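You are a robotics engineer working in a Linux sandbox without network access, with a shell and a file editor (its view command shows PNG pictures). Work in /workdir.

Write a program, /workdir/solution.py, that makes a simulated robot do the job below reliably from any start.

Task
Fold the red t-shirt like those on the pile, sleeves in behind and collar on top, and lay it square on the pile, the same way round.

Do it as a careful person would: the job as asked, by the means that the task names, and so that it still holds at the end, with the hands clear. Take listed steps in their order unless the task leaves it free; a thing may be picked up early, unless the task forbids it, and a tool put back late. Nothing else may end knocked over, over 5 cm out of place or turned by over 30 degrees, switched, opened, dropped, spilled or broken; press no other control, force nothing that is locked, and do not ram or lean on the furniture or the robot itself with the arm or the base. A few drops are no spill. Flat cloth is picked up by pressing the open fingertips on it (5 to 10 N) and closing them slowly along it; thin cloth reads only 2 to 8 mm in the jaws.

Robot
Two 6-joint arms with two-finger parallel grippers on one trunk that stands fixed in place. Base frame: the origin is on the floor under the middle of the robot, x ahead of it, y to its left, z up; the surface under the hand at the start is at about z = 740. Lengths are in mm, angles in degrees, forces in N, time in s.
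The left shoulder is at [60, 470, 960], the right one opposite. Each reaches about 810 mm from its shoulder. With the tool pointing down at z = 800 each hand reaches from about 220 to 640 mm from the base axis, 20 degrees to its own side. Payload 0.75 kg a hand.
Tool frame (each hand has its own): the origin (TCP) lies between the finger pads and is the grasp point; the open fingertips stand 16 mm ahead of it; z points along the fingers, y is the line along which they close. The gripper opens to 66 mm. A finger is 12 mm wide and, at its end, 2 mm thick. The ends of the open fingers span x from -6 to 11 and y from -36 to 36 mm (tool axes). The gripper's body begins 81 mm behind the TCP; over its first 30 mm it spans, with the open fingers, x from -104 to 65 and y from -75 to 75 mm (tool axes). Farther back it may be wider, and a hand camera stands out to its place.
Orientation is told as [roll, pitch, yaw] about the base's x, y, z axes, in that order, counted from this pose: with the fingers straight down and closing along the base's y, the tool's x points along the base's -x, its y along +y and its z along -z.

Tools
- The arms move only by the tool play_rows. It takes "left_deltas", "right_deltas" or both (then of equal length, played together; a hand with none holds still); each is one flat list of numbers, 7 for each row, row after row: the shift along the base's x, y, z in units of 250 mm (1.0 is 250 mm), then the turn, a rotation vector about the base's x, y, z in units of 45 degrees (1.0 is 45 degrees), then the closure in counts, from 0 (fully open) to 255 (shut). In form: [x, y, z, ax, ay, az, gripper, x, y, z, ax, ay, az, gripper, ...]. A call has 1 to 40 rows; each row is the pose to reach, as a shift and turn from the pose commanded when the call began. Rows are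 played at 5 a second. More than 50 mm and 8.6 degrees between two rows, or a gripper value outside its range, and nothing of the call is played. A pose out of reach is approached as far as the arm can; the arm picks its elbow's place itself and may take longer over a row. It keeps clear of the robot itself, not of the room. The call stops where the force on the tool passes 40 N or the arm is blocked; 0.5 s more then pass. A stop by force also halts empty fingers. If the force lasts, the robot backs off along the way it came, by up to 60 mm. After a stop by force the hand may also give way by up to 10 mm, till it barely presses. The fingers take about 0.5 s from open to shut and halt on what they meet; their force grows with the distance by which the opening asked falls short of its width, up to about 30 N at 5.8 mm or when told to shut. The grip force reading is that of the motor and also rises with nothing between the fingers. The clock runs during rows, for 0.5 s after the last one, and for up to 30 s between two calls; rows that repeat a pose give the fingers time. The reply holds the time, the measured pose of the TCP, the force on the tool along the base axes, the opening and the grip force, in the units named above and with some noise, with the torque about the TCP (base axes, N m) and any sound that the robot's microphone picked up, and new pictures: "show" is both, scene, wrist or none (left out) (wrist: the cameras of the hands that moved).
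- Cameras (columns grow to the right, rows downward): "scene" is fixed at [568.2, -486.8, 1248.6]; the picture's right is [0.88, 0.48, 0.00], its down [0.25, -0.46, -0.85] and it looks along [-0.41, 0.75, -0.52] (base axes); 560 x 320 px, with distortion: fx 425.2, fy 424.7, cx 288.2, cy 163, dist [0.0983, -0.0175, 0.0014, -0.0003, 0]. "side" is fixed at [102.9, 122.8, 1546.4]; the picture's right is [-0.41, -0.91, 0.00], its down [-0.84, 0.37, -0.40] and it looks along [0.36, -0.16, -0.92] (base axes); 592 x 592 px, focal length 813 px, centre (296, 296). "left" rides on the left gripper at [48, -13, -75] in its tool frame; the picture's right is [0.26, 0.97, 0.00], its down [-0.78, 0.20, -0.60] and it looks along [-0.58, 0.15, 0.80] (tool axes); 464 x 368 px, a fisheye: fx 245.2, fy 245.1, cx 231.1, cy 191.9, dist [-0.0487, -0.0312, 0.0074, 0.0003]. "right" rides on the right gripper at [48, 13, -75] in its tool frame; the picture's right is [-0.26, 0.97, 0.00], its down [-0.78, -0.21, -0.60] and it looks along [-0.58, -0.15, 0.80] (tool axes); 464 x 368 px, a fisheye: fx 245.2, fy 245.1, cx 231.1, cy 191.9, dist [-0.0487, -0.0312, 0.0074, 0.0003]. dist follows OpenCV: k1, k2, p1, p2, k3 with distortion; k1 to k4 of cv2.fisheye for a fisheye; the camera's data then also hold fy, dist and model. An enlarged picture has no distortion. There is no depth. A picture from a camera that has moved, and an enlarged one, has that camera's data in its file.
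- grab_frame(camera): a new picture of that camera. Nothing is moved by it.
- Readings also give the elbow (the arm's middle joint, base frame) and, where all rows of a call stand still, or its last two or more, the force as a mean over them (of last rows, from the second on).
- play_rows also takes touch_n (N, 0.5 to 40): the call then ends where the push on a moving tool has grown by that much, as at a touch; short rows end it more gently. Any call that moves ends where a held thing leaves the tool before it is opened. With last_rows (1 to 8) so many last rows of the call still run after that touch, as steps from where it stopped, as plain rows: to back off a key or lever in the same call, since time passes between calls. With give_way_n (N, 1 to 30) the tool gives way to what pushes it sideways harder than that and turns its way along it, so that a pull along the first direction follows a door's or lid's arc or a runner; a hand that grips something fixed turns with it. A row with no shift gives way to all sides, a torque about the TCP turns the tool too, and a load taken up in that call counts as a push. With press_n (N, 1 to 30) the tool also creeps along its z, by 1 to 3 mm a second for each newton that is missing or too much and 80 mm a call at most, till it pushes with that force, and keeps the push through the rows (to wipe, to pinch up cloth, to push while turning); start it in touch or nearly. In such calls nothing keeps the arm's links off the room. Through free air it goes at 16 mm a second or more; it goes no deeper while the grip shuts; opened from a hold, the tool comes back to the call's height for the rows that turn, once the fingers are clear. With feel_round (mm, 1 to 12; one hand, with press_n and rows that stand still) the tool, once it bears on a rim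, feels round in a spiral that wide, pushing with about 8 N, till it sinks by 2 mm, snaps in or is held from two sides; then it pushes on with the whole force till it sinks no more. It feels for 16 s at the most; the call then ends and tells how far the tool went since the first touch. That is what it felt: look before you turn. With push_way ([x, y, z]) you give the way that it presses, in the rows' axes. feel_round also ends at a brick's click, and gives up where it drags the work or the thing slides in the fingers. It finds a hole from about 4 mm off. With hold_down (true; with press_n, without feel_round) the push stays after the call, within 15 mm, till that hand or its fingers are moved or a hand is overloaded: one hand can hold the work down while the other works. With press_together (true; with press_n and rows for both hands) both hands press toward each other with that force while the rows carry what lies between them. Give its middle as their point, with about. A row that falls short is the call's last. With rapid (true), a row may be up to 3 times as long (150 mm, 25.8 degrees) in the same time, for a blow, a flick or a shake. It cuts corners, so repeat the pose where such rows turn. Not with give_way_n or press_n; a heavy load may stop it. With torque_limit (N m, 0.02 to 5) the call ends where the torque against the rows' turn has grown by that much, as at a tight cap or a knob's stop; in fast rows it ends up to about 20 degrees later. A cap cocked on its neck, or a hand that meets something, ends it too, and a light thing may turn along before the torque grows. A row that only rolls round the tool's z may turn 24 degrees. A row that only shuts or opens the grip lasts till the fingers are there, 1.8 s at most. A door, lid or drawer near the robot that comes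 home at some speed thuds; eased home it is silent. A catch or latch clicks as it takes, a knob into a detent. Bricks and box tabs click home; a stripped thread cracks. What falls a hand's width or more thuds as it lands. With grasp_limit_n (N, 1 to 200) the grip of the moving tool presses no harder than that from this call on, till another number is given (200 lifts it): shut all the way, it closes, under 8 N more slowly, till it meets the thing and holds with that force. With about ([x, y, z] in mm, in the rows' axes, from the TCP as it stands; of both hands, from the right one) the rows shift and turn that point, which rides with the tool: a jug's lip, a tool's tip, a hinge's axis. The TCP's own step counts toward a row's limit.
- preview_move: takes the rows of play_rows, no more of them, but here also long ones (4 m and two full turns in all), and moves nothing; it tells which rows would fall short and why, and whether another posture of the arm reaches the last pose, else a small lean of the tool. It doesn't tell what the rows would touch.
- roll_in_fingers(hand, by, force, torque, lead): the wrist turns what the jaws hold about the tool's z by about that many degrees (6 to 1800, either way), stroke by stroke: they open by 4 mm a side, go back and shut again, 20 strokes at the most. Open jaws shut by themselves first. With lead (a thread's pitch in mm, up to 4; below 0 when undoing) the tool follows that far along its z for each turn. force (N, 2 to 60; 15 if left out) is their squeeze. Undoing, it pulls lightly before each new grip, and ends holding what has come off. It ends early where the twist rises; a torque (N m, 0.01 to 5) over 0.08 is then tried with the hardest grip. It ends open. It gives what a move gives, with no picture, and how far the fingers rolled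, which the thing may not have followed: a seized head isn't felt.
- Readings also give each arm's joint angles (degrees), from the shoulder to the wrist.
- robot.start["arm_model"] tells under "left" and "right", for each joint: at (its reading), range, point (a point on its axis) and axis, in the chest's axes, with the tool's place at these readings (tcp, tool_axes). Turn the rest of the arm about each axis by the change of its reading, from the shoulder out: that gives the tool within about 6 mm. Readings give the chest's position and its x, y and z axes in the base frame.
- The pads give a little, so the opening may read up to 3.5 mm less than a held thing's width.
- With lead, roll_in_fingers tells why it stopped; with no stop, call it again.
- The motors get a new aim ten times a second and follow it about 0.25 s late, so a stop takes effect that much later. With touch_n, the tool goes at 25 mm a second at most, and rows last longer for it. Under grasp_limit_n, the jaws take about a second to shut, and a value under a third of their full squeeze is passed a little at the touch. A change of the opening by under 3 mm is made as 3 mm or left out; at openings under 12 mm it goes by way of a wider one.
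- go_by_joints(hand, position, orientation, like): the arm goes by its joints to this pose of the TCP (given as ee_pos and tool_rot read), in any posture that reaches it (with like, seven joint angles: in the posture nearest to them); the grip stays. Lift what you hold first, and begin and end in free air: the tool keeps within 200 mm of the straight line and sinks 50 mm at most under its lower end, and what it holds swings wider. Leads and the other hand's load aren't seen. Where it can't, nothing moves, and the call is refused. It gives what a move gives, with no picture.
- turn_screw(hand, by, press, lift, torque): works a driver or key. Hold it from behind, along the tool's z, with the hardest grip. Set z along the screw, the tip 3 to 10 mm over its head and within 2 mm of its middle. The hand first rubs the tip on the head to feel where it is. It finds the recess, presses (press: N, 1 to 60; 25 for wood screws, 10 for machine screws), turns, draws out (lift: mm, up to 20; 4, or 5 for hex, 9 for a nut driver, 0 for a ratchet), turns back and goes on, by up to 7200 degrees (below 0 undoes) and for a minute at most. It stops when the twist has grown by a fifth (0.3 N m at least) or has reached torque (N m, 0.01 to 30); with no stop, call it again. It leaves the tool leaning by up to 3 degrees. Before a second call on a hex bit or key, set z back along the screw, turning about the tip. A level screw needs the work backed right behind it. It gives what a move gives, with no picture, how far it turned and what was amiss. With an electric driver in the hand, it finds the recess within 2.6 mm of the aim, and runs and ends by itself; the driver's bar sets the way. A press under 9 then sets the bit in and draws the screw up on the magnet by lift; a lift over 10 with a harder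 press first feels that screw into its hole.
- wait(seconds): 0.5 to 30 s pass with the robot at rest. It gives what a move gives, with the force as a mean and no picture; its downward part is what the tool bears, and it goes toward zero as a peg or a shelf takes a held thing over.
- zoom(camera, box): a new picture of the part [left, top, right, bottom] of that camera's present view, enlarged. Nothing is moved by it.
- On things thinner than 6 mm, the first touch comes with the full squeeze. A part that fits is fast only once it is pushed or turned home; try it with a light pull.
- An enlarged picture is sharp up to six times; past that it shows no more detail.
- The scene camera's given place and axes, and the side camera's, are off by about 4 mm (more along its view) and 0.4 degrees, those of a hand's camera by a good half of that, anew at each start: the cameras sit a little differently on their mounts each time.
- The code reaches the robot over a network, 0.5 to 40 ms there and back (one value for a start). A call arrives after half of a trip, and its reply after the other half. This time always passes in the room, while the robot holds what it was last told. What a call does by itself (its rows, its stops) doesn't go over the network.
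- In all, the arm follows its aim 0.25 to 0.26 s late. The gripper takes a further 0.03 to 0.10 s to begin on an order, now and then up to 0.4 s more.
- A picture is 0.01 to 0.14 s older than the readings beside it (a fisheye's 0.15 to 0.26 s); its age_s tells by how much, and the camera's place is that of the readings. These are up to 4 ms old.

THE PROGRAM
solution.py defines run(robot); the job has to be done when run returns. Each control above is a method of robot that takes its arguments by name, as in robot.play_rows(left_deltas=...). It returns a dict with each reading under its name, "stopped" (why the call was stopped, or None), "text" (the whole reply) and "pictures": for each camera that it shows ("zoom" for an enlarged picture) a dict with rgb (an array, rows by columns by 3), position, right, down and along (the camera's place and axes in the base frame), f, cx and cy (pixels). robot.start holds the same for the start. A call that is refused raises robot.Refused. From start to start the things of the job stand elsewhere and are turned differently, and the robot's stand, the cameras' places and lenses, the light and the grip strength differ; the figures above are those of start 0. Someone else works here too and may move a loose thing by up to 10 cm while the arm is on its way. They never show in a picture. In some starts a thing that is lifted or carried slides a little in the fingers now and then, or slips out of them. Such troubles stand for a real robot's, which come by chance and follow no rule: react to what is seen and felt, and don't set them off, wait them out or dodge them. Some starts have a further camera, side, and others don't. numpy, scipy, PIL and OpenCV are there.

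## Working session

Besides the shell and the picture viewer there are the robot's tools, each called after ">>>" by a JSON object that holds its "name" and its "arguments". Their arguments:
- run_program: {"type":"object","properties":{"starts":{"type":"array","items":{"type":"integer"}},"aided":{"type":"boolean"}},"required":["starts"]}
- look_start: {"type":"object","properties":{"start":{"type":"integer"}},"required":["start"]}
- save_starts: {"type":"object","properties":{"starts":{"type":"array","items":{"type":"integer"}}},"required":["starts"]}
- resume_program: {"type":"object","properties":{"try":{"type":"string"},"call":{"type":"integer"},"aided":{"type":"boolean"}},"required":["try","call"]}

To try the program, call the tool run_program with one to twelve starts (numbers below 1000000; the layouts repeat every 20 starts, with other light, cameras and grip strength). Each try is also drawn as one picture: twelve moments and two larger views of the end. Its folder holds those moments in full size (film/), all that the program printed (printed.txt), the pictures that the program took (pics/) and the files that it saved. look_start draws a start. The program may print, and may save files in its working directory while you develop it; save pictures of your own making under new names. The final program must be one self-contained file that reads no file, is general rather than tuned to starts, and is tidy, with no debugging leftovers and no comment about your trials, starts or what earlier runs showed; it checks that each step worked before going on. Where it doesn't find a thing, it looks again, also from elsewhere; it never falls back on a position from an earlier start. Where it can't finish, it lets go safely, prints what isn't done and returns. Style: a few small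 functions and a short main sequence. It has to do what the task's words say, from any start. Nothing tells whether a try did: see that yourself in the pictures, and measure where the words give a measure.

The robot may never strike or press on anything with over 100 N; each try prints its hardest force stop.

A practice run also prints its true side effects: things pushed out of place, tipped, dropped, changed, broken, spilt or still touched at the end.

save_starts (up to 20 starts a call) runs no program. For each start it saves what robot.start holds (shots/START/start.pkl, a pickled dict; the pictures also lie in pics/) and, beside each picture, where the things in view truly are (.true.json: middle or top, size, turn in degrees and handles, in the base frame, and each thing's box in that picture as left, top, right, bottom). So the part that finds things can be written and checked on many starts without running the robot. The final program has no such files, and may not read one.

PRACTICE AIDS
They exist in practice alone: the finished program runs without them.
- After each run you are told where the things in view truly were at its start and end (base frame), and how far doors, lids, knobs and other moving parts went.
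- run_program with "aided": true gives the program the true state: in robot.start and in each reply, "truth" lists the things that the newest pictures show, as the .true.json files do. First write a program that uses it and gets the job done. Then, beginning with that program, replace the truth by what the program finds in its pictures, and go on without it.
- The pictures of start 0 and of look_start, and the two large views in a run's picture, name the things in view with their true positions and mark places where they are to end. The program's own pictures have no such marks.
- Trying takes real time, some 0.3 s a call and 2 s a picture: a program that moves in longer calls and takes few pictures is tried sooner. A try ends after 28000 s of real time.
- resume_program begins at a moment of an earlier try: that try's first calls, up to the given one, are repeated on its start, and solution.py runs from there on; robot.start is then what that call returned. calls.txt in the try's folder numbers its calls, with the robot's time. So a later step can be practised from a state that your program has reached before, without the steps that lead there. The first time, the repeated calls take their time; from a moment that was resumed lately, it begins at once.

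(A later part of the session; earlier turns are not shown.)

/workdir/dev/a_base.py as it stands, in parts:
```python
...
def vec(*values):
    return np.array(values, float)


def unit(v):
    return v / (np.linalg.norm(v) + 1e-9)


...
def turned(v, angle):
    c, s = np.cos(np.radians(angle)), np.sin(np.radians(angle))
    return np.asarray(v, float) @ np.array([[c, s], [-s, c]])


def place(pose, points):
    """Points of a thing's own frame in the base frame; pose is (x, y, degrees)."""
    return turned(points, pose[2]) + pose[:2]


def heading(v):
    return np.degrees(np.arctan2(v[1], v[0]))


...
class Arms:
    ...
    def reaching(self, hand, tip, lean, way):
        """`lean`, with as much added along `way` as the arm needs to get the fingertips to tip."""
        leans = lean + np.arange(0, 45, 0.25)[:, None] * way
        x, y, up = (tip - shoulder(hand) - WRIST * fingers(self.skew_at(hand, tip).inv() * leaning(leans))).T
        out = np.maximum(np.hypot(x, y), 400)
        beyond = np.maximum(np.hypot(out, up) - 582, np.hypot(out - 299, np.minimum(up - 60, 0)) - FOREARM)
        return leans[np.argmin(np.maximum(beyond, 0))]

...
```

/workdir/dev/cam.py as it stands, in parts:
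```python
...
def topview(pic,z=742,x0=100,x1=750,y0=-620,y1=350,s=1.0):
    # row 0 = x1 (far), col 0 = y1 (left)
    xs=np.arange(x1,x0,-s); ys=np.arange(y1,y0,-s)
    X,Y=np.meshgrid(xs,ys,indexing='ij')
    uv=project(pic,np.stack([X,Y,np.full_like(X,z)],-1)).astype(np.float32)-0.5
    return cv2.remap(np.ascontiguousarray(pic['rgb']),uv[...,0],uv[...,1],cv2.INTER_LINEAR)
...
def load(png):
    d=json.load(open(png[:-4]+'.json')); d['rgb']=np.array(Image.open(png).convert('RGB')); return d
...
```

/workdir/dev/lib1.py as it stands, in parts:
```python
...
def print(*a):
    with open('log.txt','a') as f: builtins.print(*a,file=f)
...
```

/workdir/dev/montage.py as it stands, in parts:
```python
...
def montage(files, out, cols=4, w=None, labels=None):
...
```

View /workdir/dev/m1.png

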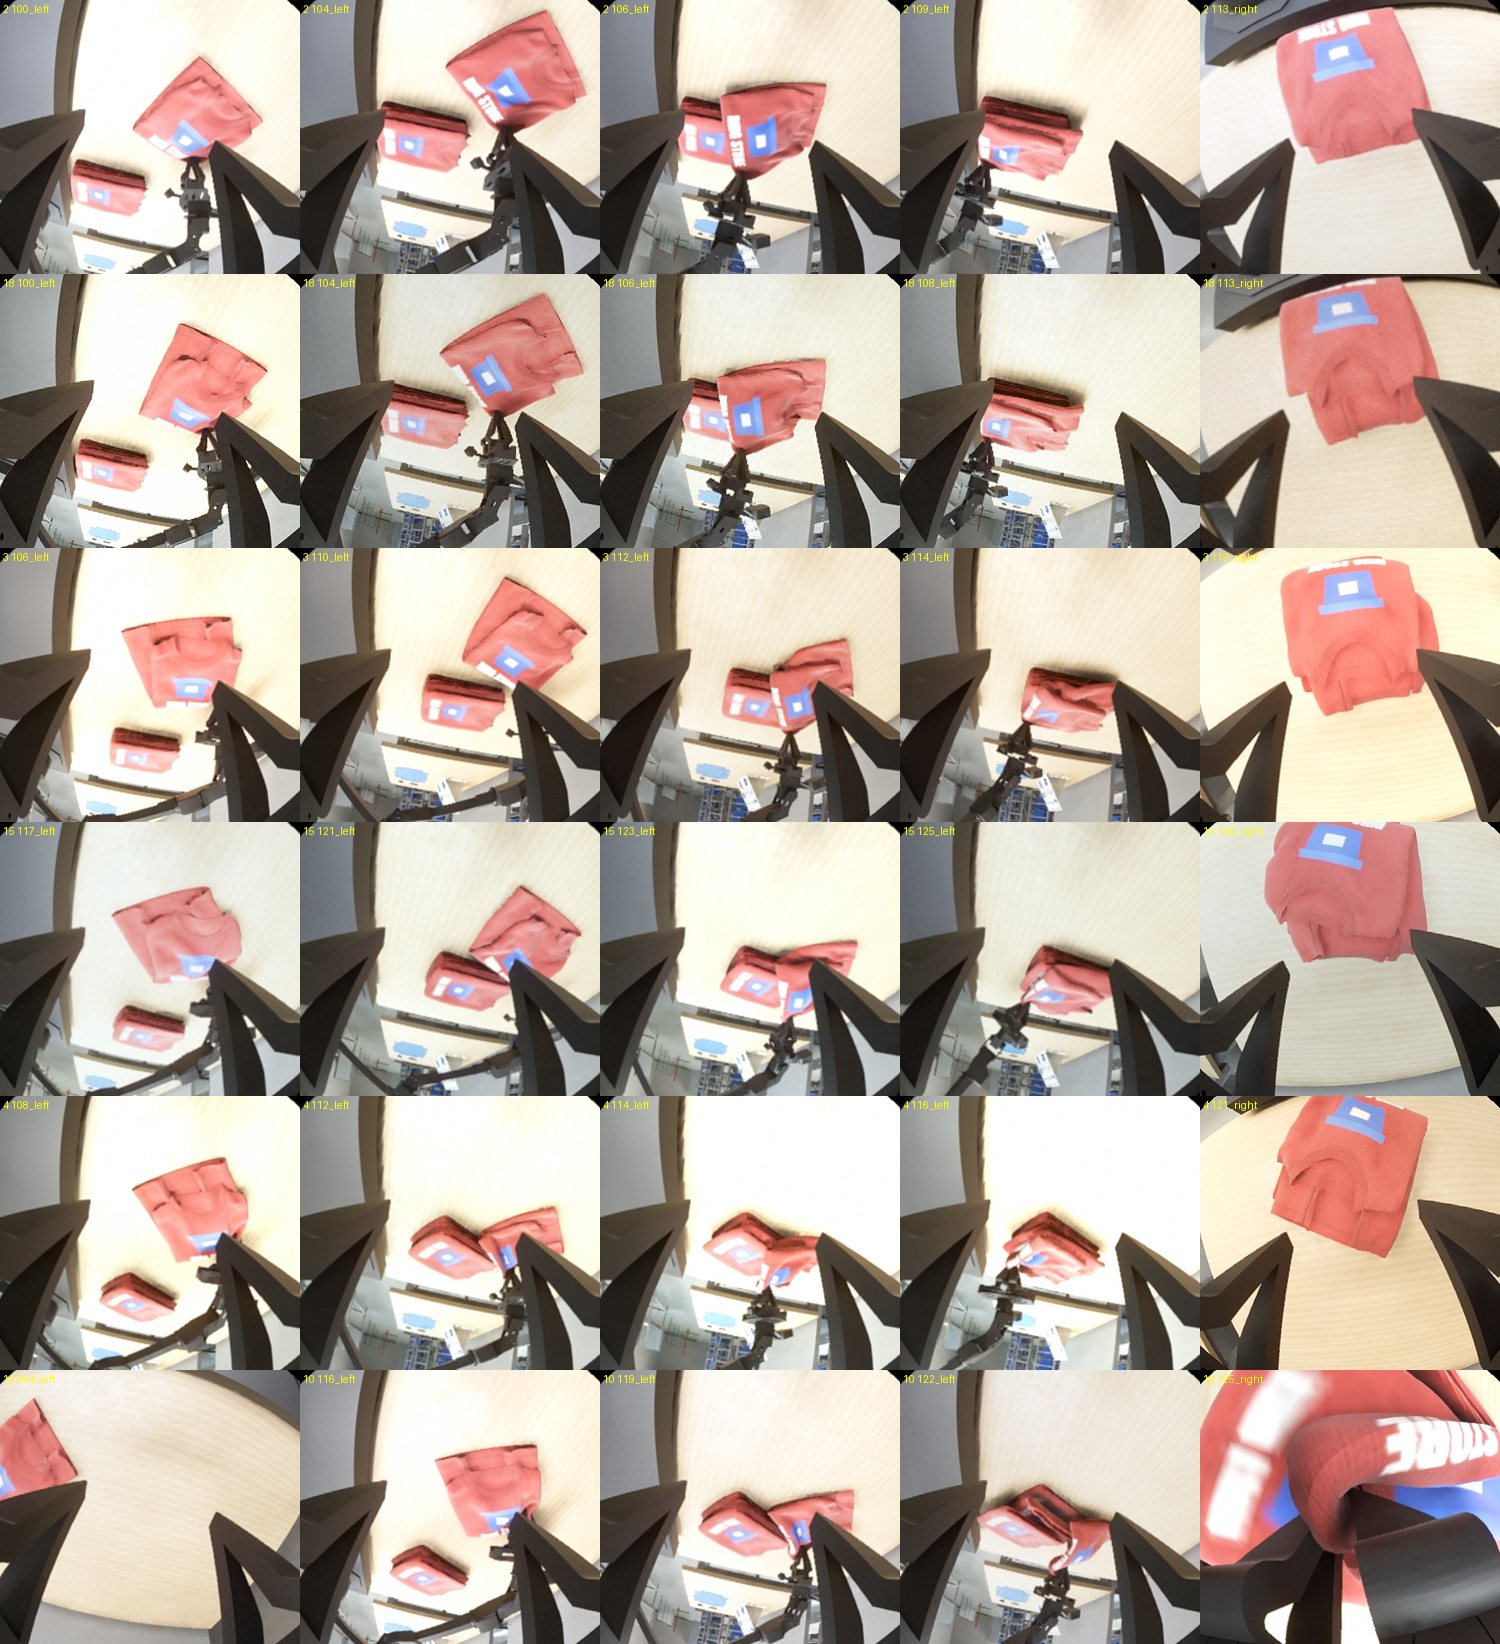

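```bash
cd /workdir/dev; for s in 2 31 3 15 4 7 10 12 79 8 14 17; do echo -n "$s: "; head -1 ../runs/014_start$s/log.txt | tr '\n' ' '; grep "^pinch right" ../runs/014_start$s/log.txt | tail -1 | cut -c1-90; done
cat > tp.py <<'E'
import numpy as np,cv2,os,sys
from scipy.optimize import minimize
G={}; exec(open('/workdir/dev/a_base.py').read(),G); globals().update({k:G[k] for k in('place','vec','turned','unit','heading','at')})
piles=[(390,-422,-27),(383,-409,-30),(456,-419,-23),(442,-400,-24),(462,-462,-17),(404,-438,-18),(449,-423,-5),(374,-435,-18),(430,-405,3),(355,-356,-8),(305,-353,1),(404,-440,27)]
R=np.array([(-114,-95),(114,-95),(114,95),(-114,95.)])
class A(G['Arms']):
    def __init__(s): s.skew={h:G['Rot'].identity() for h in ('left','right')}
held=vec(-79,-62); ah=unit(held); L=158; wheel=held-ah*L; RE=float(sys.argv[1]); ims=[]
for pl in piles:
    pl=vec(*pl); st=vec(420,-30,90); n=40
    def sim(x):
        S=x[0]*100; d=np.interp(np.linspace(0,1,n),np.linspace(0,1,len(x)-1),x[1:]); ds=S/n
        th=np.radians(heading(ah)+st[2])+np.r_[0,np.cumsum(np.sin(d)*ds/L)]
        g=place(st,held)+np.r_[[[0,0]],np.cumsum(ds*np.c_[np.cos((th[1:]+th[:-1])/2+d),np.sin((th[1:]+th[:-1])/2+d)],0)]
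        return g,np.degrees(th)-heading(ah),np.degrees(d)
    def miss(g):
        q=turned(g-pl[:2],-pl[2])-R[2]; k=np.argmin(np.linalg.norm(q,axis=1)); k=min(k,n-1); t=unit(q[k+1]-q[k]); return -(t[0]*q[k][1]-t[1]*q[k][0])*-1,k
    def cost(x):
        g,a,d=sim(x); e=g[-1]-place(pl,held+ah*12); m,k=miss(g)
        return np.mean((d/40)**4)*10+e@e/10+(a[-1]-pl[2])**2+np.sum(np.maximum(np.linalg.norm(g-(60,-470),axis=1)-RE,0)**2)/30+(max(m-5,0)/8)**2+x[0]*.3
    x=minimize(cost,np.r_[6,0,-.3,-.5,-.5,-.5,-.5]).x; g,a,d=sim(x); m,k=miss(g)
    print(pl,'S',round(x[0]*100),'steer',np.degrees(x[1:]).round(),'miss',round(m),'left to turn at corner',round(a[k]-pl[2]),'reach',np.linalg.norm(g-(60,-470),axis=1).max().round())
    im=np.full((330,400,3),255,np.uint8); f=lambda p:np.int32(np.c_[(150-np.atleast_2d(p)[:,1])/2,(820-np.atleast_2d(p)[:,0])/2])
    cv2.polylines(im,[f(place(pl,R))],True,(0,0,255),2)
    for j in (0,k//2,k): cv2.polylines(im,[f(g[j]+turned(R-held,a[j]))],True,(0,160,0),1)
    cv2.polylines(im,[f(g)],False,(0,0,0),2); ims.append(im)
cv2.imwrite('/workdir/dev/m1.png',np.vstack([np.hstack(ims[i:i+4]) for i in (0,4,8)]))
for r in (520,560,600,640,680): print(r,[np.linalg.norm(A().reaching('right',vec(60+r,-470,741+z),vec(0,0),vec(-1,0))) for z in (15,60,120)])
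E
python3 tp.py 600; python3 tp.py 645
```

```text
2: {'H': 210, 'kland': 24, 'psi': 70, 'follow': 40} pinch right 6.8 shift [-4.9  0.7] lean [  4.3 -11.2] skew [ 5.1 -1.2 -0.4]
31: {'H': 270, 'kstay': 0.3, 'kwide': 8, 'psi': 70} pinch right 7.2 shift [2.3 2.6] lean [  5.7 -10.5] skew [-2.2  1.7  4.1]
3: {'H': 240, 'karc': 0.85, 'kpow': 2, 'ktwist': 0.4} pinch right 8.0 shift [ 4.2 -8.6] lean [ 7.5 -9.4] skew [-3.   0.2 -0.2]
15: {'H': 180, 'kfollow': 20, 's': 0.3} pinch right 6.6 shift [ 1.5 -6.2] lean [ 7.2 -9.6] skew [ 2.9 -2.8 -5.9]
4: {'H': 150} pinch right 6.0 shift [1.  0.3] lean [ 8.6 -8.3] skew [-0.3  0.3 -0.8]
7: {'H': 150, 'kland': 44, 'psi': 95, 'follow': 40} pinch right 6.2 shift [ 0.9 -2.8] lean [  5.6 -12.6] skew [-3.1 -1.9 -0.7]
10: {'H': 180, 'karc': 0.85, 'kpow': 1.3} pinch right 6.6 shift [-2.  -3.6] lean [ 8.7 -8.3] skew [-2.   1.9  2.8]
12: {'H': 210, 'karc': 1.05} pinch right 7.6 shift [-0.4 -2.3] lean [ 7.7 -9.2] skew [-3.  -0.6  4. ]
79: {'H': 210, 'kb': 4, 's': 0.3, 'follow': 10} pinch right 7.3 shift [1.  1.9] lean [ 7.3 -9.6] skew [-1.6 -1.2 -1.5]
8: {'H': 180, 'karc': 1.05, 'kpow': 2, 'kb': 24, 'psi': 70} pinch right 7.6 shift [2.4 6.9] lean [  5.9 -10.5] skew [-4.6  0.3  1.8]
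14: {'H': 240, 'kpow': 2} pinch right 7.8 shift [-13.9   1.9] lean [ 7.8 -9.1] skew [-5.3 -0.5  7.1]
17: {'H': 270, 'ktwist': 1} pinch right 6.1 shift [-8.4 26.3] lean [  2.9 -18.8] skew [ 5.1  0.1 -5.3]
[ 390. -422.  -27.] S 674 steer [ 35. -24. -43. -27. -49. -55.] miss 9 left to turn at corner 78 reach 600.0
[ 383. -409.  -30.] S 674 steer [ 36. -25. -45. -28. -50. -56.] miss 10 left to turn at corner 80 reach 600.0
[ 456. -419.  -23.] S 665 steer [ 29. -15. -32. -35. -56. -60.] miss 9 left to turn at corner 89 reach 601.0
[ 442. -400.  -24.] S 649 steer [ 31. -16. -37. -34. -57. -60.] miss 10 left to turn at corner 88 reach 601.0
[ 462. -462.  -17.] S 681 steer [ 27. -14. -31. -29. -50. -56.] miss 8 left to turn at corner 80 reach 601.0
[ 404. -438.  -18.] S 654 steer [ 36. -25. -41. -25. -46. -52.] miss 9 left to turn at corner 72 reach 599.0
[ 449. -423.   -5.] S 600 steer [ 38. -22. -38. -25. -47. -52.] miss 9 left to turn at corner 69 reach 599.0
[ 374. -435.  -18.] S 633 steer [ 29. -29. -40. -24. -45. -50.] miss 9 left to turn at corner 68 reach 583.0
[ 430. -405.    3.] S 528 steer [ 26. -31. -27. -28. -45. -49.] miss 8 left to turn at corner 67 reach 573.0
[ 355. -356.   -8.] S 486 steer [ -6. -36. -22. -39. -47. -51.] miss 9 left to turn at corner 71 reach 555.0
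[ 305. -353.    1.] S 448 steer [-40. -45. -20. -25. -36. -40.] miss 10 left to turn at corner 51 reach 555.0
[ 404. -440.   27.] S 469 steer [-27. -28. -21.  -7. -25. -28.] miss 6 left to turn at corner 32 reach 555.0
520 [np.float64(0.0), np.float64(0.0), np.float64(0.0)]
560 [np.float64(0.0), np.float64(0.0), np.float64(0.0)]
600 [np.float64(5.0), np.float64(5.5), np.float64(8.0)]
640 [np.float64(15.75), np.float64(16.25), np.float64(18.5)]
680 [np.float64(27.25), np.float64(27.5), np.float64(29.25)]
[ 390. -422.  -27.] S 683 steer [ 40. -25. -45. -27. -48. -54.] miss 9 left to turn at corner 75 reach 607.0
[ 383. -409.  -30.] S 684 steer [ 41. -26. -47. -27. -49. -55.] miss 10 left to turn at corner 77 reach 609.0
[ 456. -419.  -23.] S 705 steer [ 46. -12. -48. -28. -50. -57.] miss 10 left to turn at corner 80 reach 642.0
[ 442. -400.  -24.] S 683 steer [ 48. -16. -48. -29. -52. -57.] miss 10 left to turn at corner 83 reach 632.0
[ 462. -462.  -17.] S 709 steer [ 40. -13. -42. -25. -45. -54.] miss 9 left to turn at corner 75 reach 631.0
[ 404. -438.  -18.] S 654 steer [ 36. -25. -41. -25. -46. -52.] miss 9 left to turn at corner 72 reach 599.0
[ 449. -423.   -5.] S 600 steer [ 38. -22. -38. -25. -47. -52.] miss 9 left to turn at corner 69 reach 599.0
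[ 374. -435.  -18.] S 626 steer [ 23. -27. -38. -24. -46. -51.] miss 8 left to turn at corner 71 reach 576.0
[ 430. -405.    3.] S 528 steer [ 26. -31. -27. -28. -45. -49.] miss 8 left to turn at corner 67 reach 573.0
[ 355. -356.   -8.] S 486 steer [ -6. -36. -22. -39. -47. -51.] miss 9 left to turn at corner 71 reach 555.0
[ 305. -353.    1.] S 448 steer [-40. -45. -20. -25. -36. -40.] miss 10 left to turn at corner 51 reach 555.0
[ 404. -440.   27.] S 469 steer [-27. -28. -21.  -7. -25. -28.] miss 6 left to turn at corner 32 reach 555.0
520 [np.float64(0.0), np.float64(0.0), np.float64(0.0)]
560 [np.float64(0.0), np.float64(0.0), np.float64(0.0)]
600 [np.float64(5.0), np.float64(5.5), np.float64(8.0)]
640 [np.float64(15.75), np.float64(16.25), np.float64(18.5)]
680 [np.float64(27.25), np.float64(27.5), np.float64(29.25)]
```

```bash
cd /workdir/dev; sed -i 's/st=vec(420,-30,90)/st=vec(*eval(sys.argv[2]))/; s/np.mean((d\/40)\*\*4)\*10/np.mean((d\/40)**2*np.linspace(.3,1.6,n)**2+(d\/45)**6)*20/; s/^for r in (520.*//' tp.py; python3 tp.py 680 420,-30,90;  python3 tp.py 680 500,-40,90
```

```text
[ 390. -422.  -27.] S 708 steer [ 48. -23. -48. -31. -43. -48.] miss 17 left to turn at corner 72 reach 626.0
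[ 383. -409.  -30.] S 709 steer [ 50. -24. -49. -32. -44. -49.] miss 18 left to turn at corner 74 reach 627.0
[ 456. -419.  -23.] S 731 steer [ 52.  -9. -51. -34. -44. -50.] miss 18 left to turn at corner 77 reach 664.0
[ 442. -400.  -24.] S 707 steer [ 53. -12. -51. -34. -47. -51.] miss 19 left to turn at corner 80 reach 652.0
[ 462. -462.  -17.] S 740 steer [ 48. -10. -47. -31. -38. -48.] miss 16 left to turn at corner 68 reach 658.0
[ 404. -438.  -18.] S 676 steer [ 46. -24. -45. -28. -42. -46.] miss 15 left to turn at corner 69 reach 616.0
[ 449. -423.   -5.] S 616 steer [ 47. -20. -44. -27. -44. -45.] miss 14 left to turn at corner 67 reach 614.0
[ 374. -435.  -18.] S 655 steer [ 42. -31. -44. -27. -41. -44.] miss 14 left to turn at corner 65 reach 602.0
[ 430. -405.    3.] S 542 steer [ 41. -32. -36. -27. -42. -43.] miss 13 left to turn at corner 65 reach 589.0
[ 355. -356.   -8.] S 493 steer [ 11. -42. -29. -38. -45. -46.] miss 15 left to turn at corner 72 reach 558.0
[ 305. -353.    1.] S 447 steer [-38. -43. -24. -28. -35. -35.] miss 14 left to turn at corner 52 reach 555.0
[ 404. -440.   27.] S 469 steer [-24. -30. -20. -11. -24. -24.] miss 8 left to turn at corner 32 reach 555.0
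[ 390. -422.  -27.] S 651 steer [ 32. -38. -44. -27. -40. -44.] miss 15 left to turn at corner 65 reach 648.0
[ 383. -409.  -30.] S 652 steer [ 33. -39. -46. -28. -41. -45.] miss 15 left to turn at corner 66 reach 649.0
[ 456. -419.  -23.] S 660 steer [ 47. -30. -47. -30. -44. -47.] miss 16 left to turn at corner 70 reach 675.0
[ 442. -400.  -24.] S 637 steer [ 46. -34. -47. -31. -45. -47.] miss 17 left to turn at corner 73 reach 668.0
[ 462. -462.  -17.] S 671 steer [ 41. -28. -43. -26. -39. -44.] miss 13 left to turn at corner 65 reach 671.0
[ 404. -438.  -18.] S 618 steer [ 24. -36. -41. -24. -39. -42.] miss 13 left to turn at corner 61 reach 637.0
[ 449. -423.   -5.] S 553 steer [ 25. -37. -37. -24. -40. -41.] miss 13 left to turn at corner 60 reach 634.0
[ 374. -435.  -18.] S 598 steer [  6. -35. -40. -22. -38. -40.] miss 12 left to turn at corner 57 reach 617.0
[ 430. -405.    3.] S 482 steer [-14. -36. -24. -27. -37. -38.] miss 11 left to turn at corner 56 reach 613.0
[ 355. -356.   -8.] S 470 steer [-38. -43. -30. -26. -37. -38.] miss 15 left to turn at corner 55 reach 613.0
[ 305. -353.    1.] S 475 steer [-51. -51. -48.  -6. -22. -18.] miss 20 left to turn at corner 30 reach 613.0
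[ 404. -440.   27.] S 476 steer [-42. -40. -36.   3. -11. -10.] miss 10 left to turn at corner 15 reach 613.0
```

View /workdir/dev/m1.png

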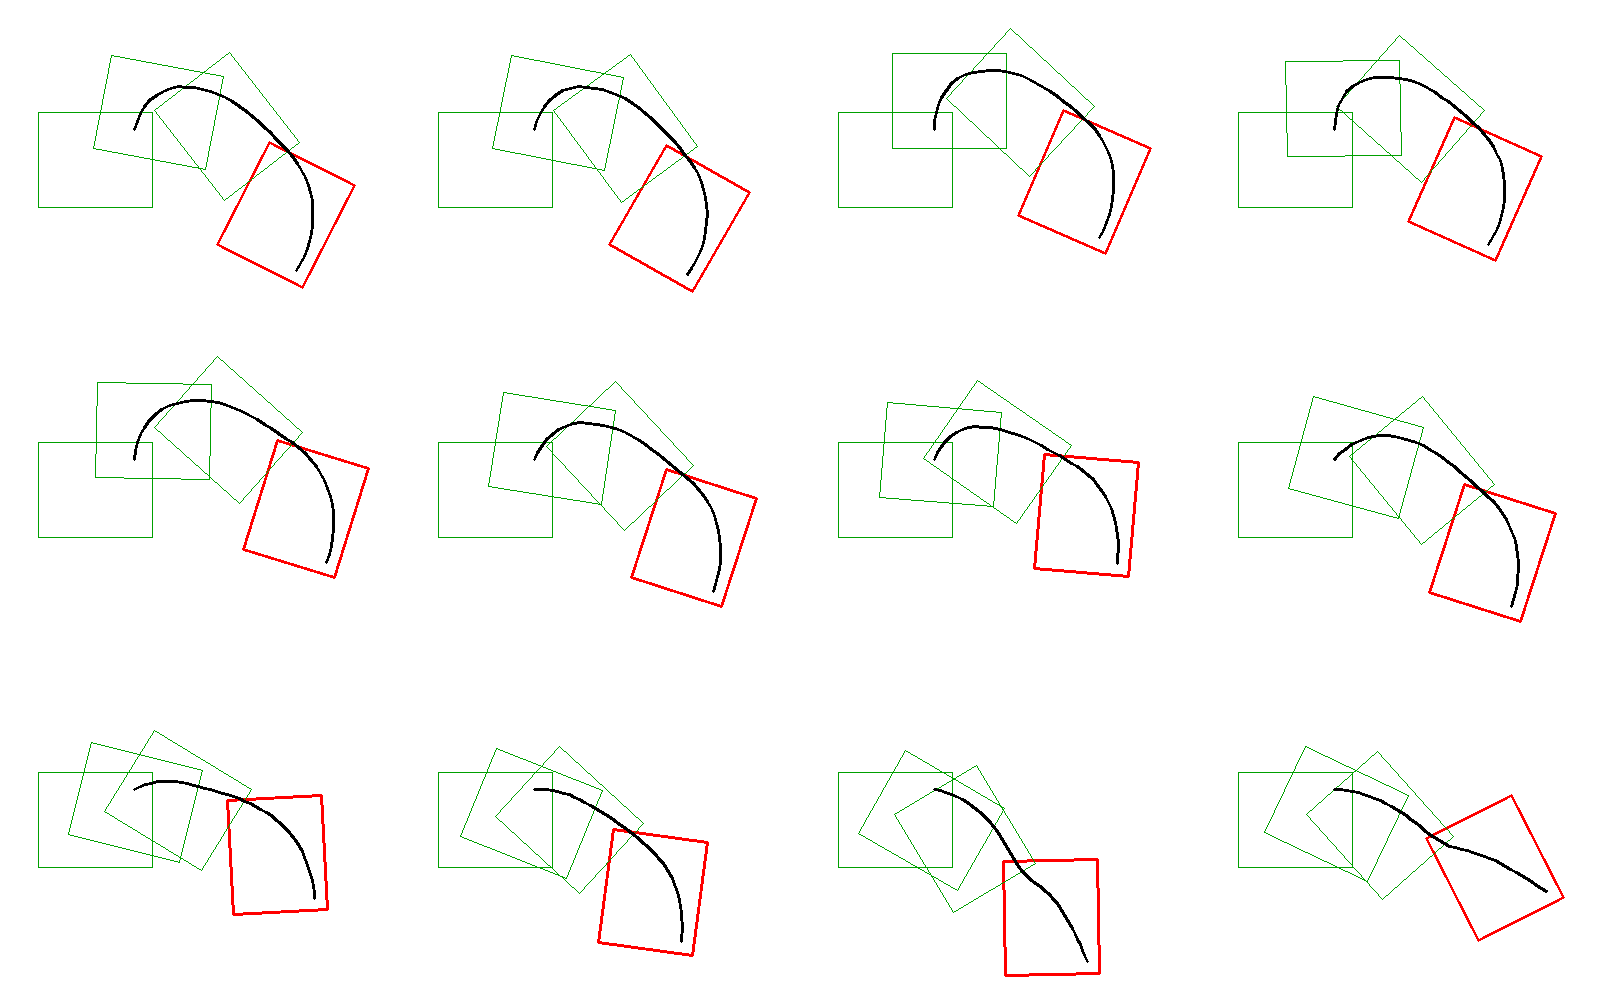

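```bash
cd /workdir/dev; cat > tb.py <<'E'
import glob
from cam import *; from montage import montage
ims=[]
for st in (15,17,10):
    fs=sorted(glob.glob(f'/workdir/runs/014_start{st}/pics/*_right.png')); p=load(fs[-1])
    im=topview(p,z=741,x0=150,x1=1050,y0=-800,y1=100,s=1.8).copy()
    ims.append(im)
    p=load(fs[0]); ims.append(topview(p,z=741,x0=150,x1=1050,y0=-800,y1=100,s=1.8).copy())
montage(ims,'/workdir/dev/m2.png',3,450,['']*6)
E
python3 tb.py; sed -n 1,60p cam.py | grep -n "def topview" -A14; sed -i 's/np.linspace(.3,1.6,n)\*\*2+(d\/45)\*\*6/np.interp(np.linspace(1,0,n+1)*x[0]*100,(280,400),(10,.3))[:]+(d\/50)**6/; s/(d\/40)\*\*2\*np.interp(np.linspace(1,0,n+1)/(d\/40)**2*np.interp(np.linspace(1,0,n)/' tp.py; python3 tp.py 715 480,-30,90
```

```text
20:def topview(pic,z=742,x0=100,x1=750,y0=-620,y1=350,s=1.0):
21-    # row 0 = x1 (far), col 0 = y1 (left)
22-    xs=np.arange(x1,x0,-s); ys=np.arange(y1,y0,-s)
23-    X,Y=np.meshgrid(xs,ys,indexing='ij')
24-    uv=project(pic,np.stack([X,Y,np.full_like(X,z)],-1)).astype(np.float32)-0.5
25-    return cv2.remap(np.ascontiguousarray(pic['rgb']),uv[...,0],uv[...,1],cv2.INTER_LINEAR)
26-def grid(im,x0=100,x1=750,y0=-620,y1=350,s=1.0,step=100):
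27-    im=im.copy()
28-    for x in range(int(np.ceil(x0/step))*step,int(x1),step):
29-        r=int((x1-x)/s); cv2.line(im,(0,r),(im.shape[1],r),(0,255,255),1); cv2.putText(im,str(x),(2,r-2),0,0.4,(0,255,255))
30-    for y in range(int(np.ceil(y0/step))*step,int(y1),step):
31-        c=int((y1-y)/s); cv2.line(im,(c,0),(c,im.shape[0]),(0,255,255),1); cv2.putText(im,str(y),(c+2,12),0,0.4,(0,255,255))
32-    return im
33-def load(png):
34-    d=json.load(open(png[:-4]+'.json')); d['rgb']=np.array(Image.open(png).convert('RGB')); return d
[ 390. -422.  -27.] S 803 steer [ 58. -20. -60. -44. -16. -39.] miss 16 left to turn at corner 47 reach 718.0
[ 383. -409.  -30.] S 809 steer [ 57. -20. -59. -47. -16. -40.] miss 17 left to turn at corner 48 reach 718.0
[ 456. -419.  -23.] S 748 steer [ 61. -16. -62. -31. -33. -45.] miss 16 left to turn at corner 64 reach 717.0
[ 442. -400.  -24.] S 743 steer [ 64. -17. -65. -32. -33. -45.] miss 18 left to turn at corner 64 reach 718.0
[ 462. -462.  -17.] S 764 steer [ 57. -16. -58. -30. -27. -42.] miss 14 left to turn at corner 55 reach 717.0
[ 404. -438.  -18.] S 779 steer [ 62. -20. -63. -39. -15. -36.] miss 16 left to turn at corner 42 reach 717.0
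[ 449. -423.   -5.] S 678 steer [ 69. -24. -68. -21. -30. -33.] miss 15 left to turn at corner 50 reach 697.0
[ 374. -435.  -18.] S 802 steer [ 61. -22. -63. -44.  -9. -30.] miss 15 left to turn at corner 32 reach 717.0
[ 430. -405.    3.] S 557 steer [ 61. -59. -39. -18. -34. -34.] miss 12 left to turn at corner 49 reach 647.0
[ 355. -356.   -8.] S 557 steer [ 56. -69. -52. -18. -34. -31.] miss 18 left to turn at corner 49 reach 640.0
[ 305. -353.    1.] S 470 steer [-55. -57. -19. -20. -26. -25.] miss 13 left to turn at corner 40 reach 602.0
[ 404. -440.   27.] S 477 steer [-49. -43.  -8. -12. -14. -15.] miss 7 left to turn at corner 22 reach 602.0
```

View /workdir/dev/m2.png

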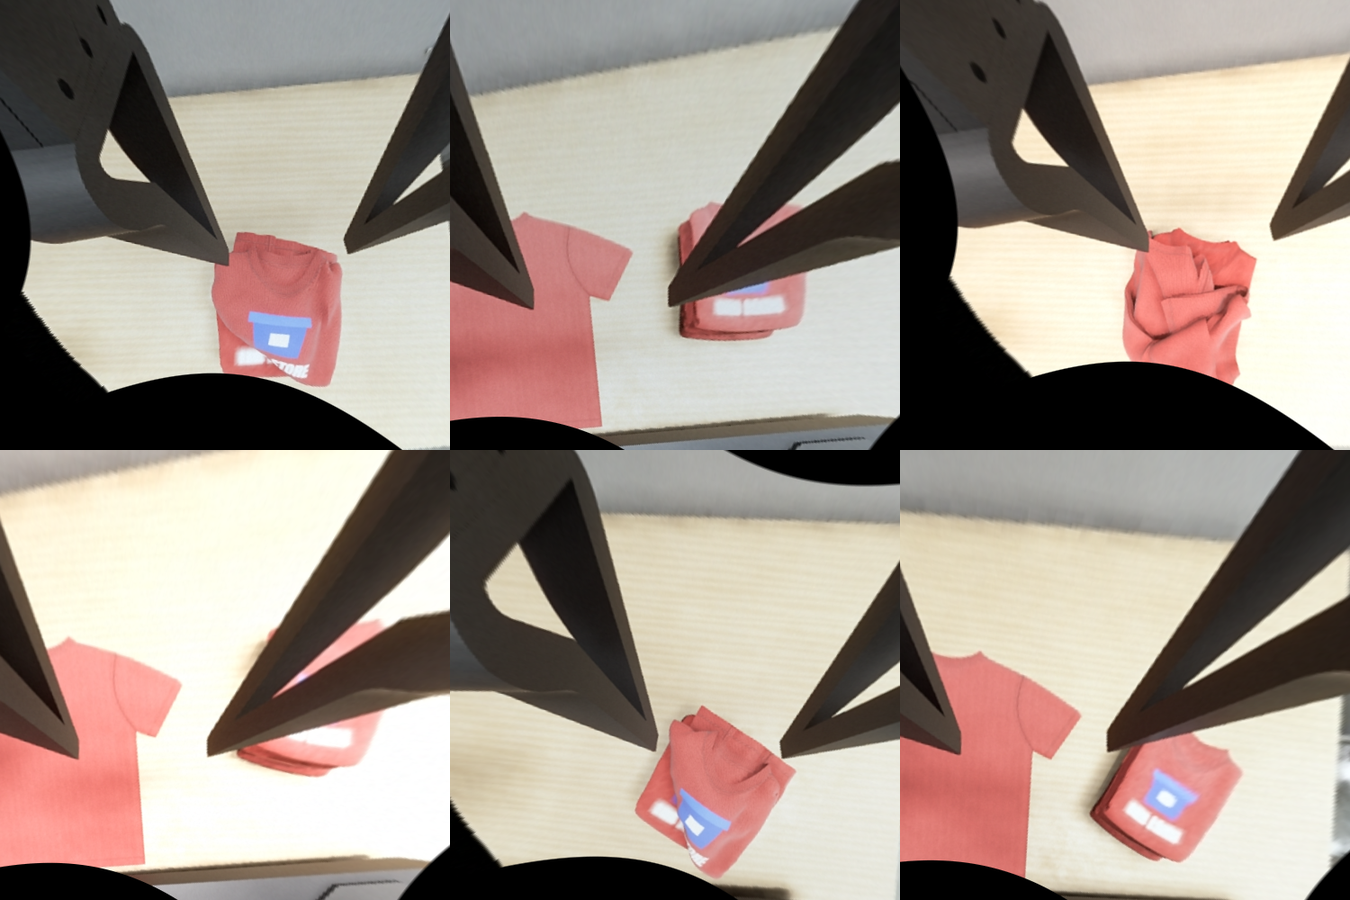

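View /workdir/dev/m1.png

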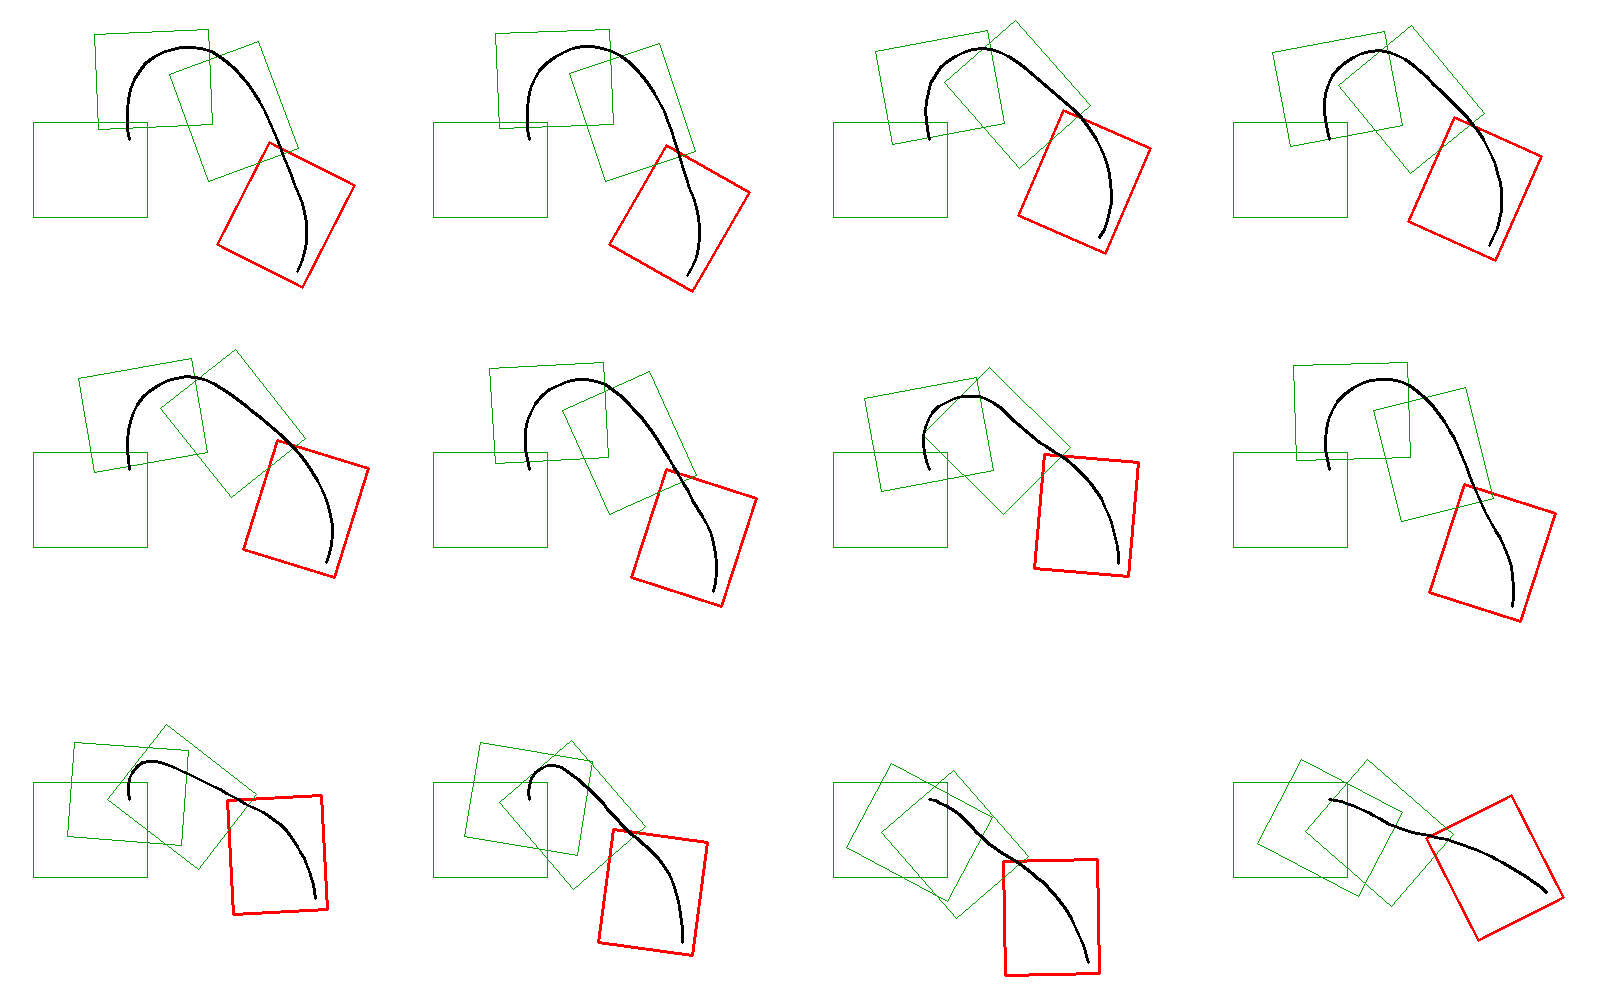

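```bash
cd /workdir/dev; cat tl.py; python3 tl.py 014 | cut -c1-200 | head -60; grep -n "pinch_once\|bear_down\|^pinch\|>>" ../runs/014_start17/log.txt | sed -n 28,80p | cut -c1-190
```

```text
import sys,re,glob,numpy as np
np.set_printoptions(precision=0,suppress=True)
def nums(s): return np.array([float(x) for x in re.findall(r'-?\d+\.?\d*',s)])
out={}
for run in sys.argv[1:]:
  for f in sorted(glob.glob(f'/workdir/runs/{run}_start*/log.txt')):
    st=f.split('start')[1].split('/')[0]; H={'l':[],'r':[]}; n=0
    for l in open(f):
        if l.startswith('survey'): n+=1
        m=re.match(r'  (pinch\w*|bear_down):\d+ t=\S+ (\w) aim=\[(.*?)\] lag=\[(.*?)\] F=\[(.*?)\] gap=(\S+)',l)
        if m: H[m[2]].append((nums(m[3]),nums(m[4]),nums(m[5]),float(m[6])))
        m=re.match(r'pinch (\w)\w+ ',l)
        if m:
            h=H[m[1]]; k=max(i for i,x in enumerate(h) if x[3]>28); p,c,e=h[k],h[-2],h[-1]; yaw=p[0][3]; s=1 if m[1]=='l' else -1
            if n<5: kind='cuff' if abs(yaw)>15 else 'hem'; side=1 if n>=4 else -1; inward=-side*np.array([-np.sin(np.radians(yaw)),np.cos(np.radians(yaw))])
            elif n==5: kind='shoulder'; inward=s*np.array([-np.sin(np.radians(yaw)),np.cos(np.radians(yaw))])
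            else: kind='tow'; inward=np.array([-np.sin(np.radians(yaw)),np.cos(np.radians(yaw))])
            out.setdefault(kind,[]).append((e[3],f"{run[1:]}/{st}{m[1]} g{e[3]:.1f} Fz{p[2][2]:.0f} z{p[0][2]+p[1][2]-741:.0f} lag{p[1][:2]@inward:.0f}>{c[1][:2]@inward:.0f}"))
            H[m[1]]=[]
for k,v in out.items(): print(k,' | '.join(t for _,t in sorted(v)),'\n')
cuff 14/10r g2.1 Fz6 z1 lag-3>-1 | 14/3l g2.2 Fz12 z2 lag-6>2 | 14/4l g2.2 Fz8 z0 lag-2>-1 | 14/4r g2.2 Fz11 z0 lag-4>0 | 14/8r g2.3 Fz12 z3 lag-3>2 | 14/15l g2.4 Fz10 z1 lag-4>-1 | 14/17l g2.4 Fz10 z

hem 14/14l g0.0 Fz9 z-2 lag1>-2 | 14/3l g1.6 Fz11 z4 lag2>-1 | 14/79l g1.7 Fz11 z0 lag2>1 | 14/8l g1.7 Fz10 z-5 lag3>1 | 14/12l g1.9 Fz16 z4 lag4>-0 | 14/17r g1.9 Fz6 z-3 lag3>2 | 14/10l g2.0 Fz8 z1 l

shoulder 14/17l g0.0 Fz14 z9 lag2>-23 | 14/79r g0.0 Fz19 z11 lag-1>-10 | 14/17l g0.8 Fz13 z7 lag-1>-14 | 14/17r g1.2 Fz7 z-4 lag-4>-11 | 14/10l g2.3 Fz11 z6 lag2>-15 | 14/10r g2.5 Fz10 z6 lag-3>-17 | 

tow 14/4r g6.0 Fz12 z6 lag-4>-3 | 14/17r g6.1 Fz7 z1 lag-0>-1 | 14/7r g6.2 Fz15 z11 lag4>-1 | 14/10r g6.6 Fz10 z7 lag1>-2 | 14/15r g6.6 Fz8 z4 lag3>2 | 14/2r g6.8 Fz11 z1 lag3>4 | 14/31r g7.2 Fz17 z9 

65:  pinch_once:534 t=67.3/379 r aim=[ 600.7  -93.7  760.5 -123.   -11.3  -32. ] lag=[-2.3 -5.4 -3.1] F=[-2.5, -1.2, 2.5] gap=50.5
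66:  pinch_once:534 t=68.3/388 l aim=[616.8  73.2 737.5 123.  -15.9  39.2] lag=[ 0.9  1.  10.2] F=[-5.9, 6.8, 12.6] gap=50.5
67:  pinch_once:534 t=68.3/388 r aim=[ 599.8  -87.1  737.5 -123.   -11.3  -32. ] lag=[-0.4 -8.7 -0.1] F=[-9.6, -7.8, 6.8] gap=50.4
68:  pinch_once:537 t=70.0/415 l aim=[602.2  63.7 734.7 123.  -15.9  39.2] lag=[12.   8.  12.2] F=[3.9, 0.4, 6.9] gap=0.9
69:  pinch_once:537 t=70.0/415 r aim=[ 585.3  -77.7  734.7 -123.   -11.3  -32. ] lag=[ 7.8 -8.   2.3] F=[6.3, 2.5, 5.2] gap=2.5
70:  pinch_once:538 t=70.9/427 l aim=[595.2  65.5 751.  123.  -15.9  39.2] lag=[ 3.5  7.7 -3.8] F=[6.0, -2.3, 2.1] gap=0.8
71:  pinch_once:538 t=70.9/427 r aim=[ 583.   -83.   751.  -123.   -11.3  -32. ] lag=[ -2.8  -5.8 -13.1] F=[6.4, 4.1, -1.6] gap=1.2
72:pinch left 0.8 shift [8.7 3.1] lean [-15.9  39.2] skew [1.3 0.8 1.7]
73:pinch right 1.2 shift [-3.6  8.9] lean [-11.3 -32. ] skew [ 5.1  0.1 -5.3]
75:  pinch_once:526 t=76.0/472 l aim=[599.9  71.1 785.3 123.  -15.1  43.5] lag=[-5.4 -0.3 -3.7] F=[-2.1, 1.2, 1.3] gap=55.5
76:  pinch_once:534 t=77.3/485 l aim=[605.7  85.4 762.3 123.  -15.1  43.5] lag=[-6.4  0.1 -2.2] F=[-3.1, 0.7, 2.0] gap=55.5
77:  pinch_once:534 t=78.2/493 l aim=[606.7  85.  739.3 123.  -15.1  43.5] lag=[-2.5  0.5 10.5] F=[-11.5, 8.1, 13.9] gap=54.4
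78:  pinch_once:537 t=80.0/513 l aim=[590.6  74.5 735.1 123.  -15.1  43.5] lag=[17.9 15.2  8.7] F=[9.6, -1.1, 5.7] gap=0.0
79:  pinch_once:538 t=80.9/525 l aim=[584.2  74.6 751.  123.  -15.1  43.5] lag=[10.  16.9 -7.5] F=[6.5, -0.9, 1.4] gap=0.0
80:pinch left 0.0 shift [ 0.4 14. ] lean [-15.1  43.5] skew [1.3 0.8 1.7]
81:  pinch_once:526 t=82.6/542 l aim=[599.4  70.7 782.7 123.  -15.8  33.5] lag=[-0.6  7.8 -4. ] F=[-3.5, 1.8, 1.2] gap=62.2
82:  pinch_once:534 t=84.0/555 l aim=[606.5  71.9 759.7 123.  -15.8  33.5] lag=[-5.4  4.9 -4.3] F=[-4.4, 3.1, 1.4] gap=62.2
83:  pinch_once:534 t=84.9/564 l aim=[611.2  74.8 736.7 123.  -15.8  33.5] lag=[-3.4  0.9 11.1] F=[-14.2, 8.7, 14.4] gap=61.3
84:  pinch_once:537 t=86.6/580 l aim=[593.1  63.  734.5 123.  -15.8  33.5] lag=[14.3  7.7 12.4] F=[5.5, -1.0, 7.8] gap=6.9
85:  pinch_once:538 t=87.5/591 l aim=[587.7  67.9 751.  123.  -15.8  33.5] lag=[ 2.7  5.8 -3.8] F=[6.2, -2.2, 3.3] gap=6.8
86:pinch left 6.8 shift [6.4 8.9] lean [-15.8  33.5] skew [1.3 0.8 1.7]
89:   >> stopped in row 3 (right hand): the held thing left the tool; the commanded pose is now the measured one ['stopped in row 3 (right hand): the held thing left the tool; the commanded 
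115:  pinch_once:526 t=126.7/842 r aim=[ 547.3 -117.5  794.    59.5    2.9  -18.8] lag=[2.5 1.9 9.7] F=[1.2, 0.5, 0.8] gap=57.0
116:  pinch_once:534 t=128.1/849 r aim=[536.4 -93.1 763.   59.5   2.9 -18.8] lag=[0.2 1.4 6.1] F=[-4.2, -3.8, 1.8] gap=57.0
117:  pinch_once:534 t=129.0/863 r aim=[538.7 -92.6 740.   59.5   2.9 -18.8] lag=[-0.9  1.3  6.7] F=[-6.1, -4.1, 2.3] gap=57.0
118:  bear_down:513 t=130.0/879 r aim=[538.7 -92.6 733.3  59.5   2.9 -18.8] lag=[1.8 2.6 8.6] F=[2.1, 0.7, 6.9] gap=56.9
119:  pinch_once:537 t=131.7/912 r aim=[531.4 -88.3 728.5  59.5   2.9 -18.8] lag=[ 4.1  4.5 14.9] F=[3.7, 3.6, 9.7] gap=7.0
120:  pinch_once:538 t=132.7/929 r aim=[531.6 -86.9 751.   59.5   2.9 -18.8] lag=[-0.3 -0.3 -3.5] F=[7.4, 5.3, -1.5] gap=6.1
121:pinch right 6.1 shift [-8.4 26.3] lean [  2.9 -18.8] skew [ 5.1  0.1 -5.3]
```

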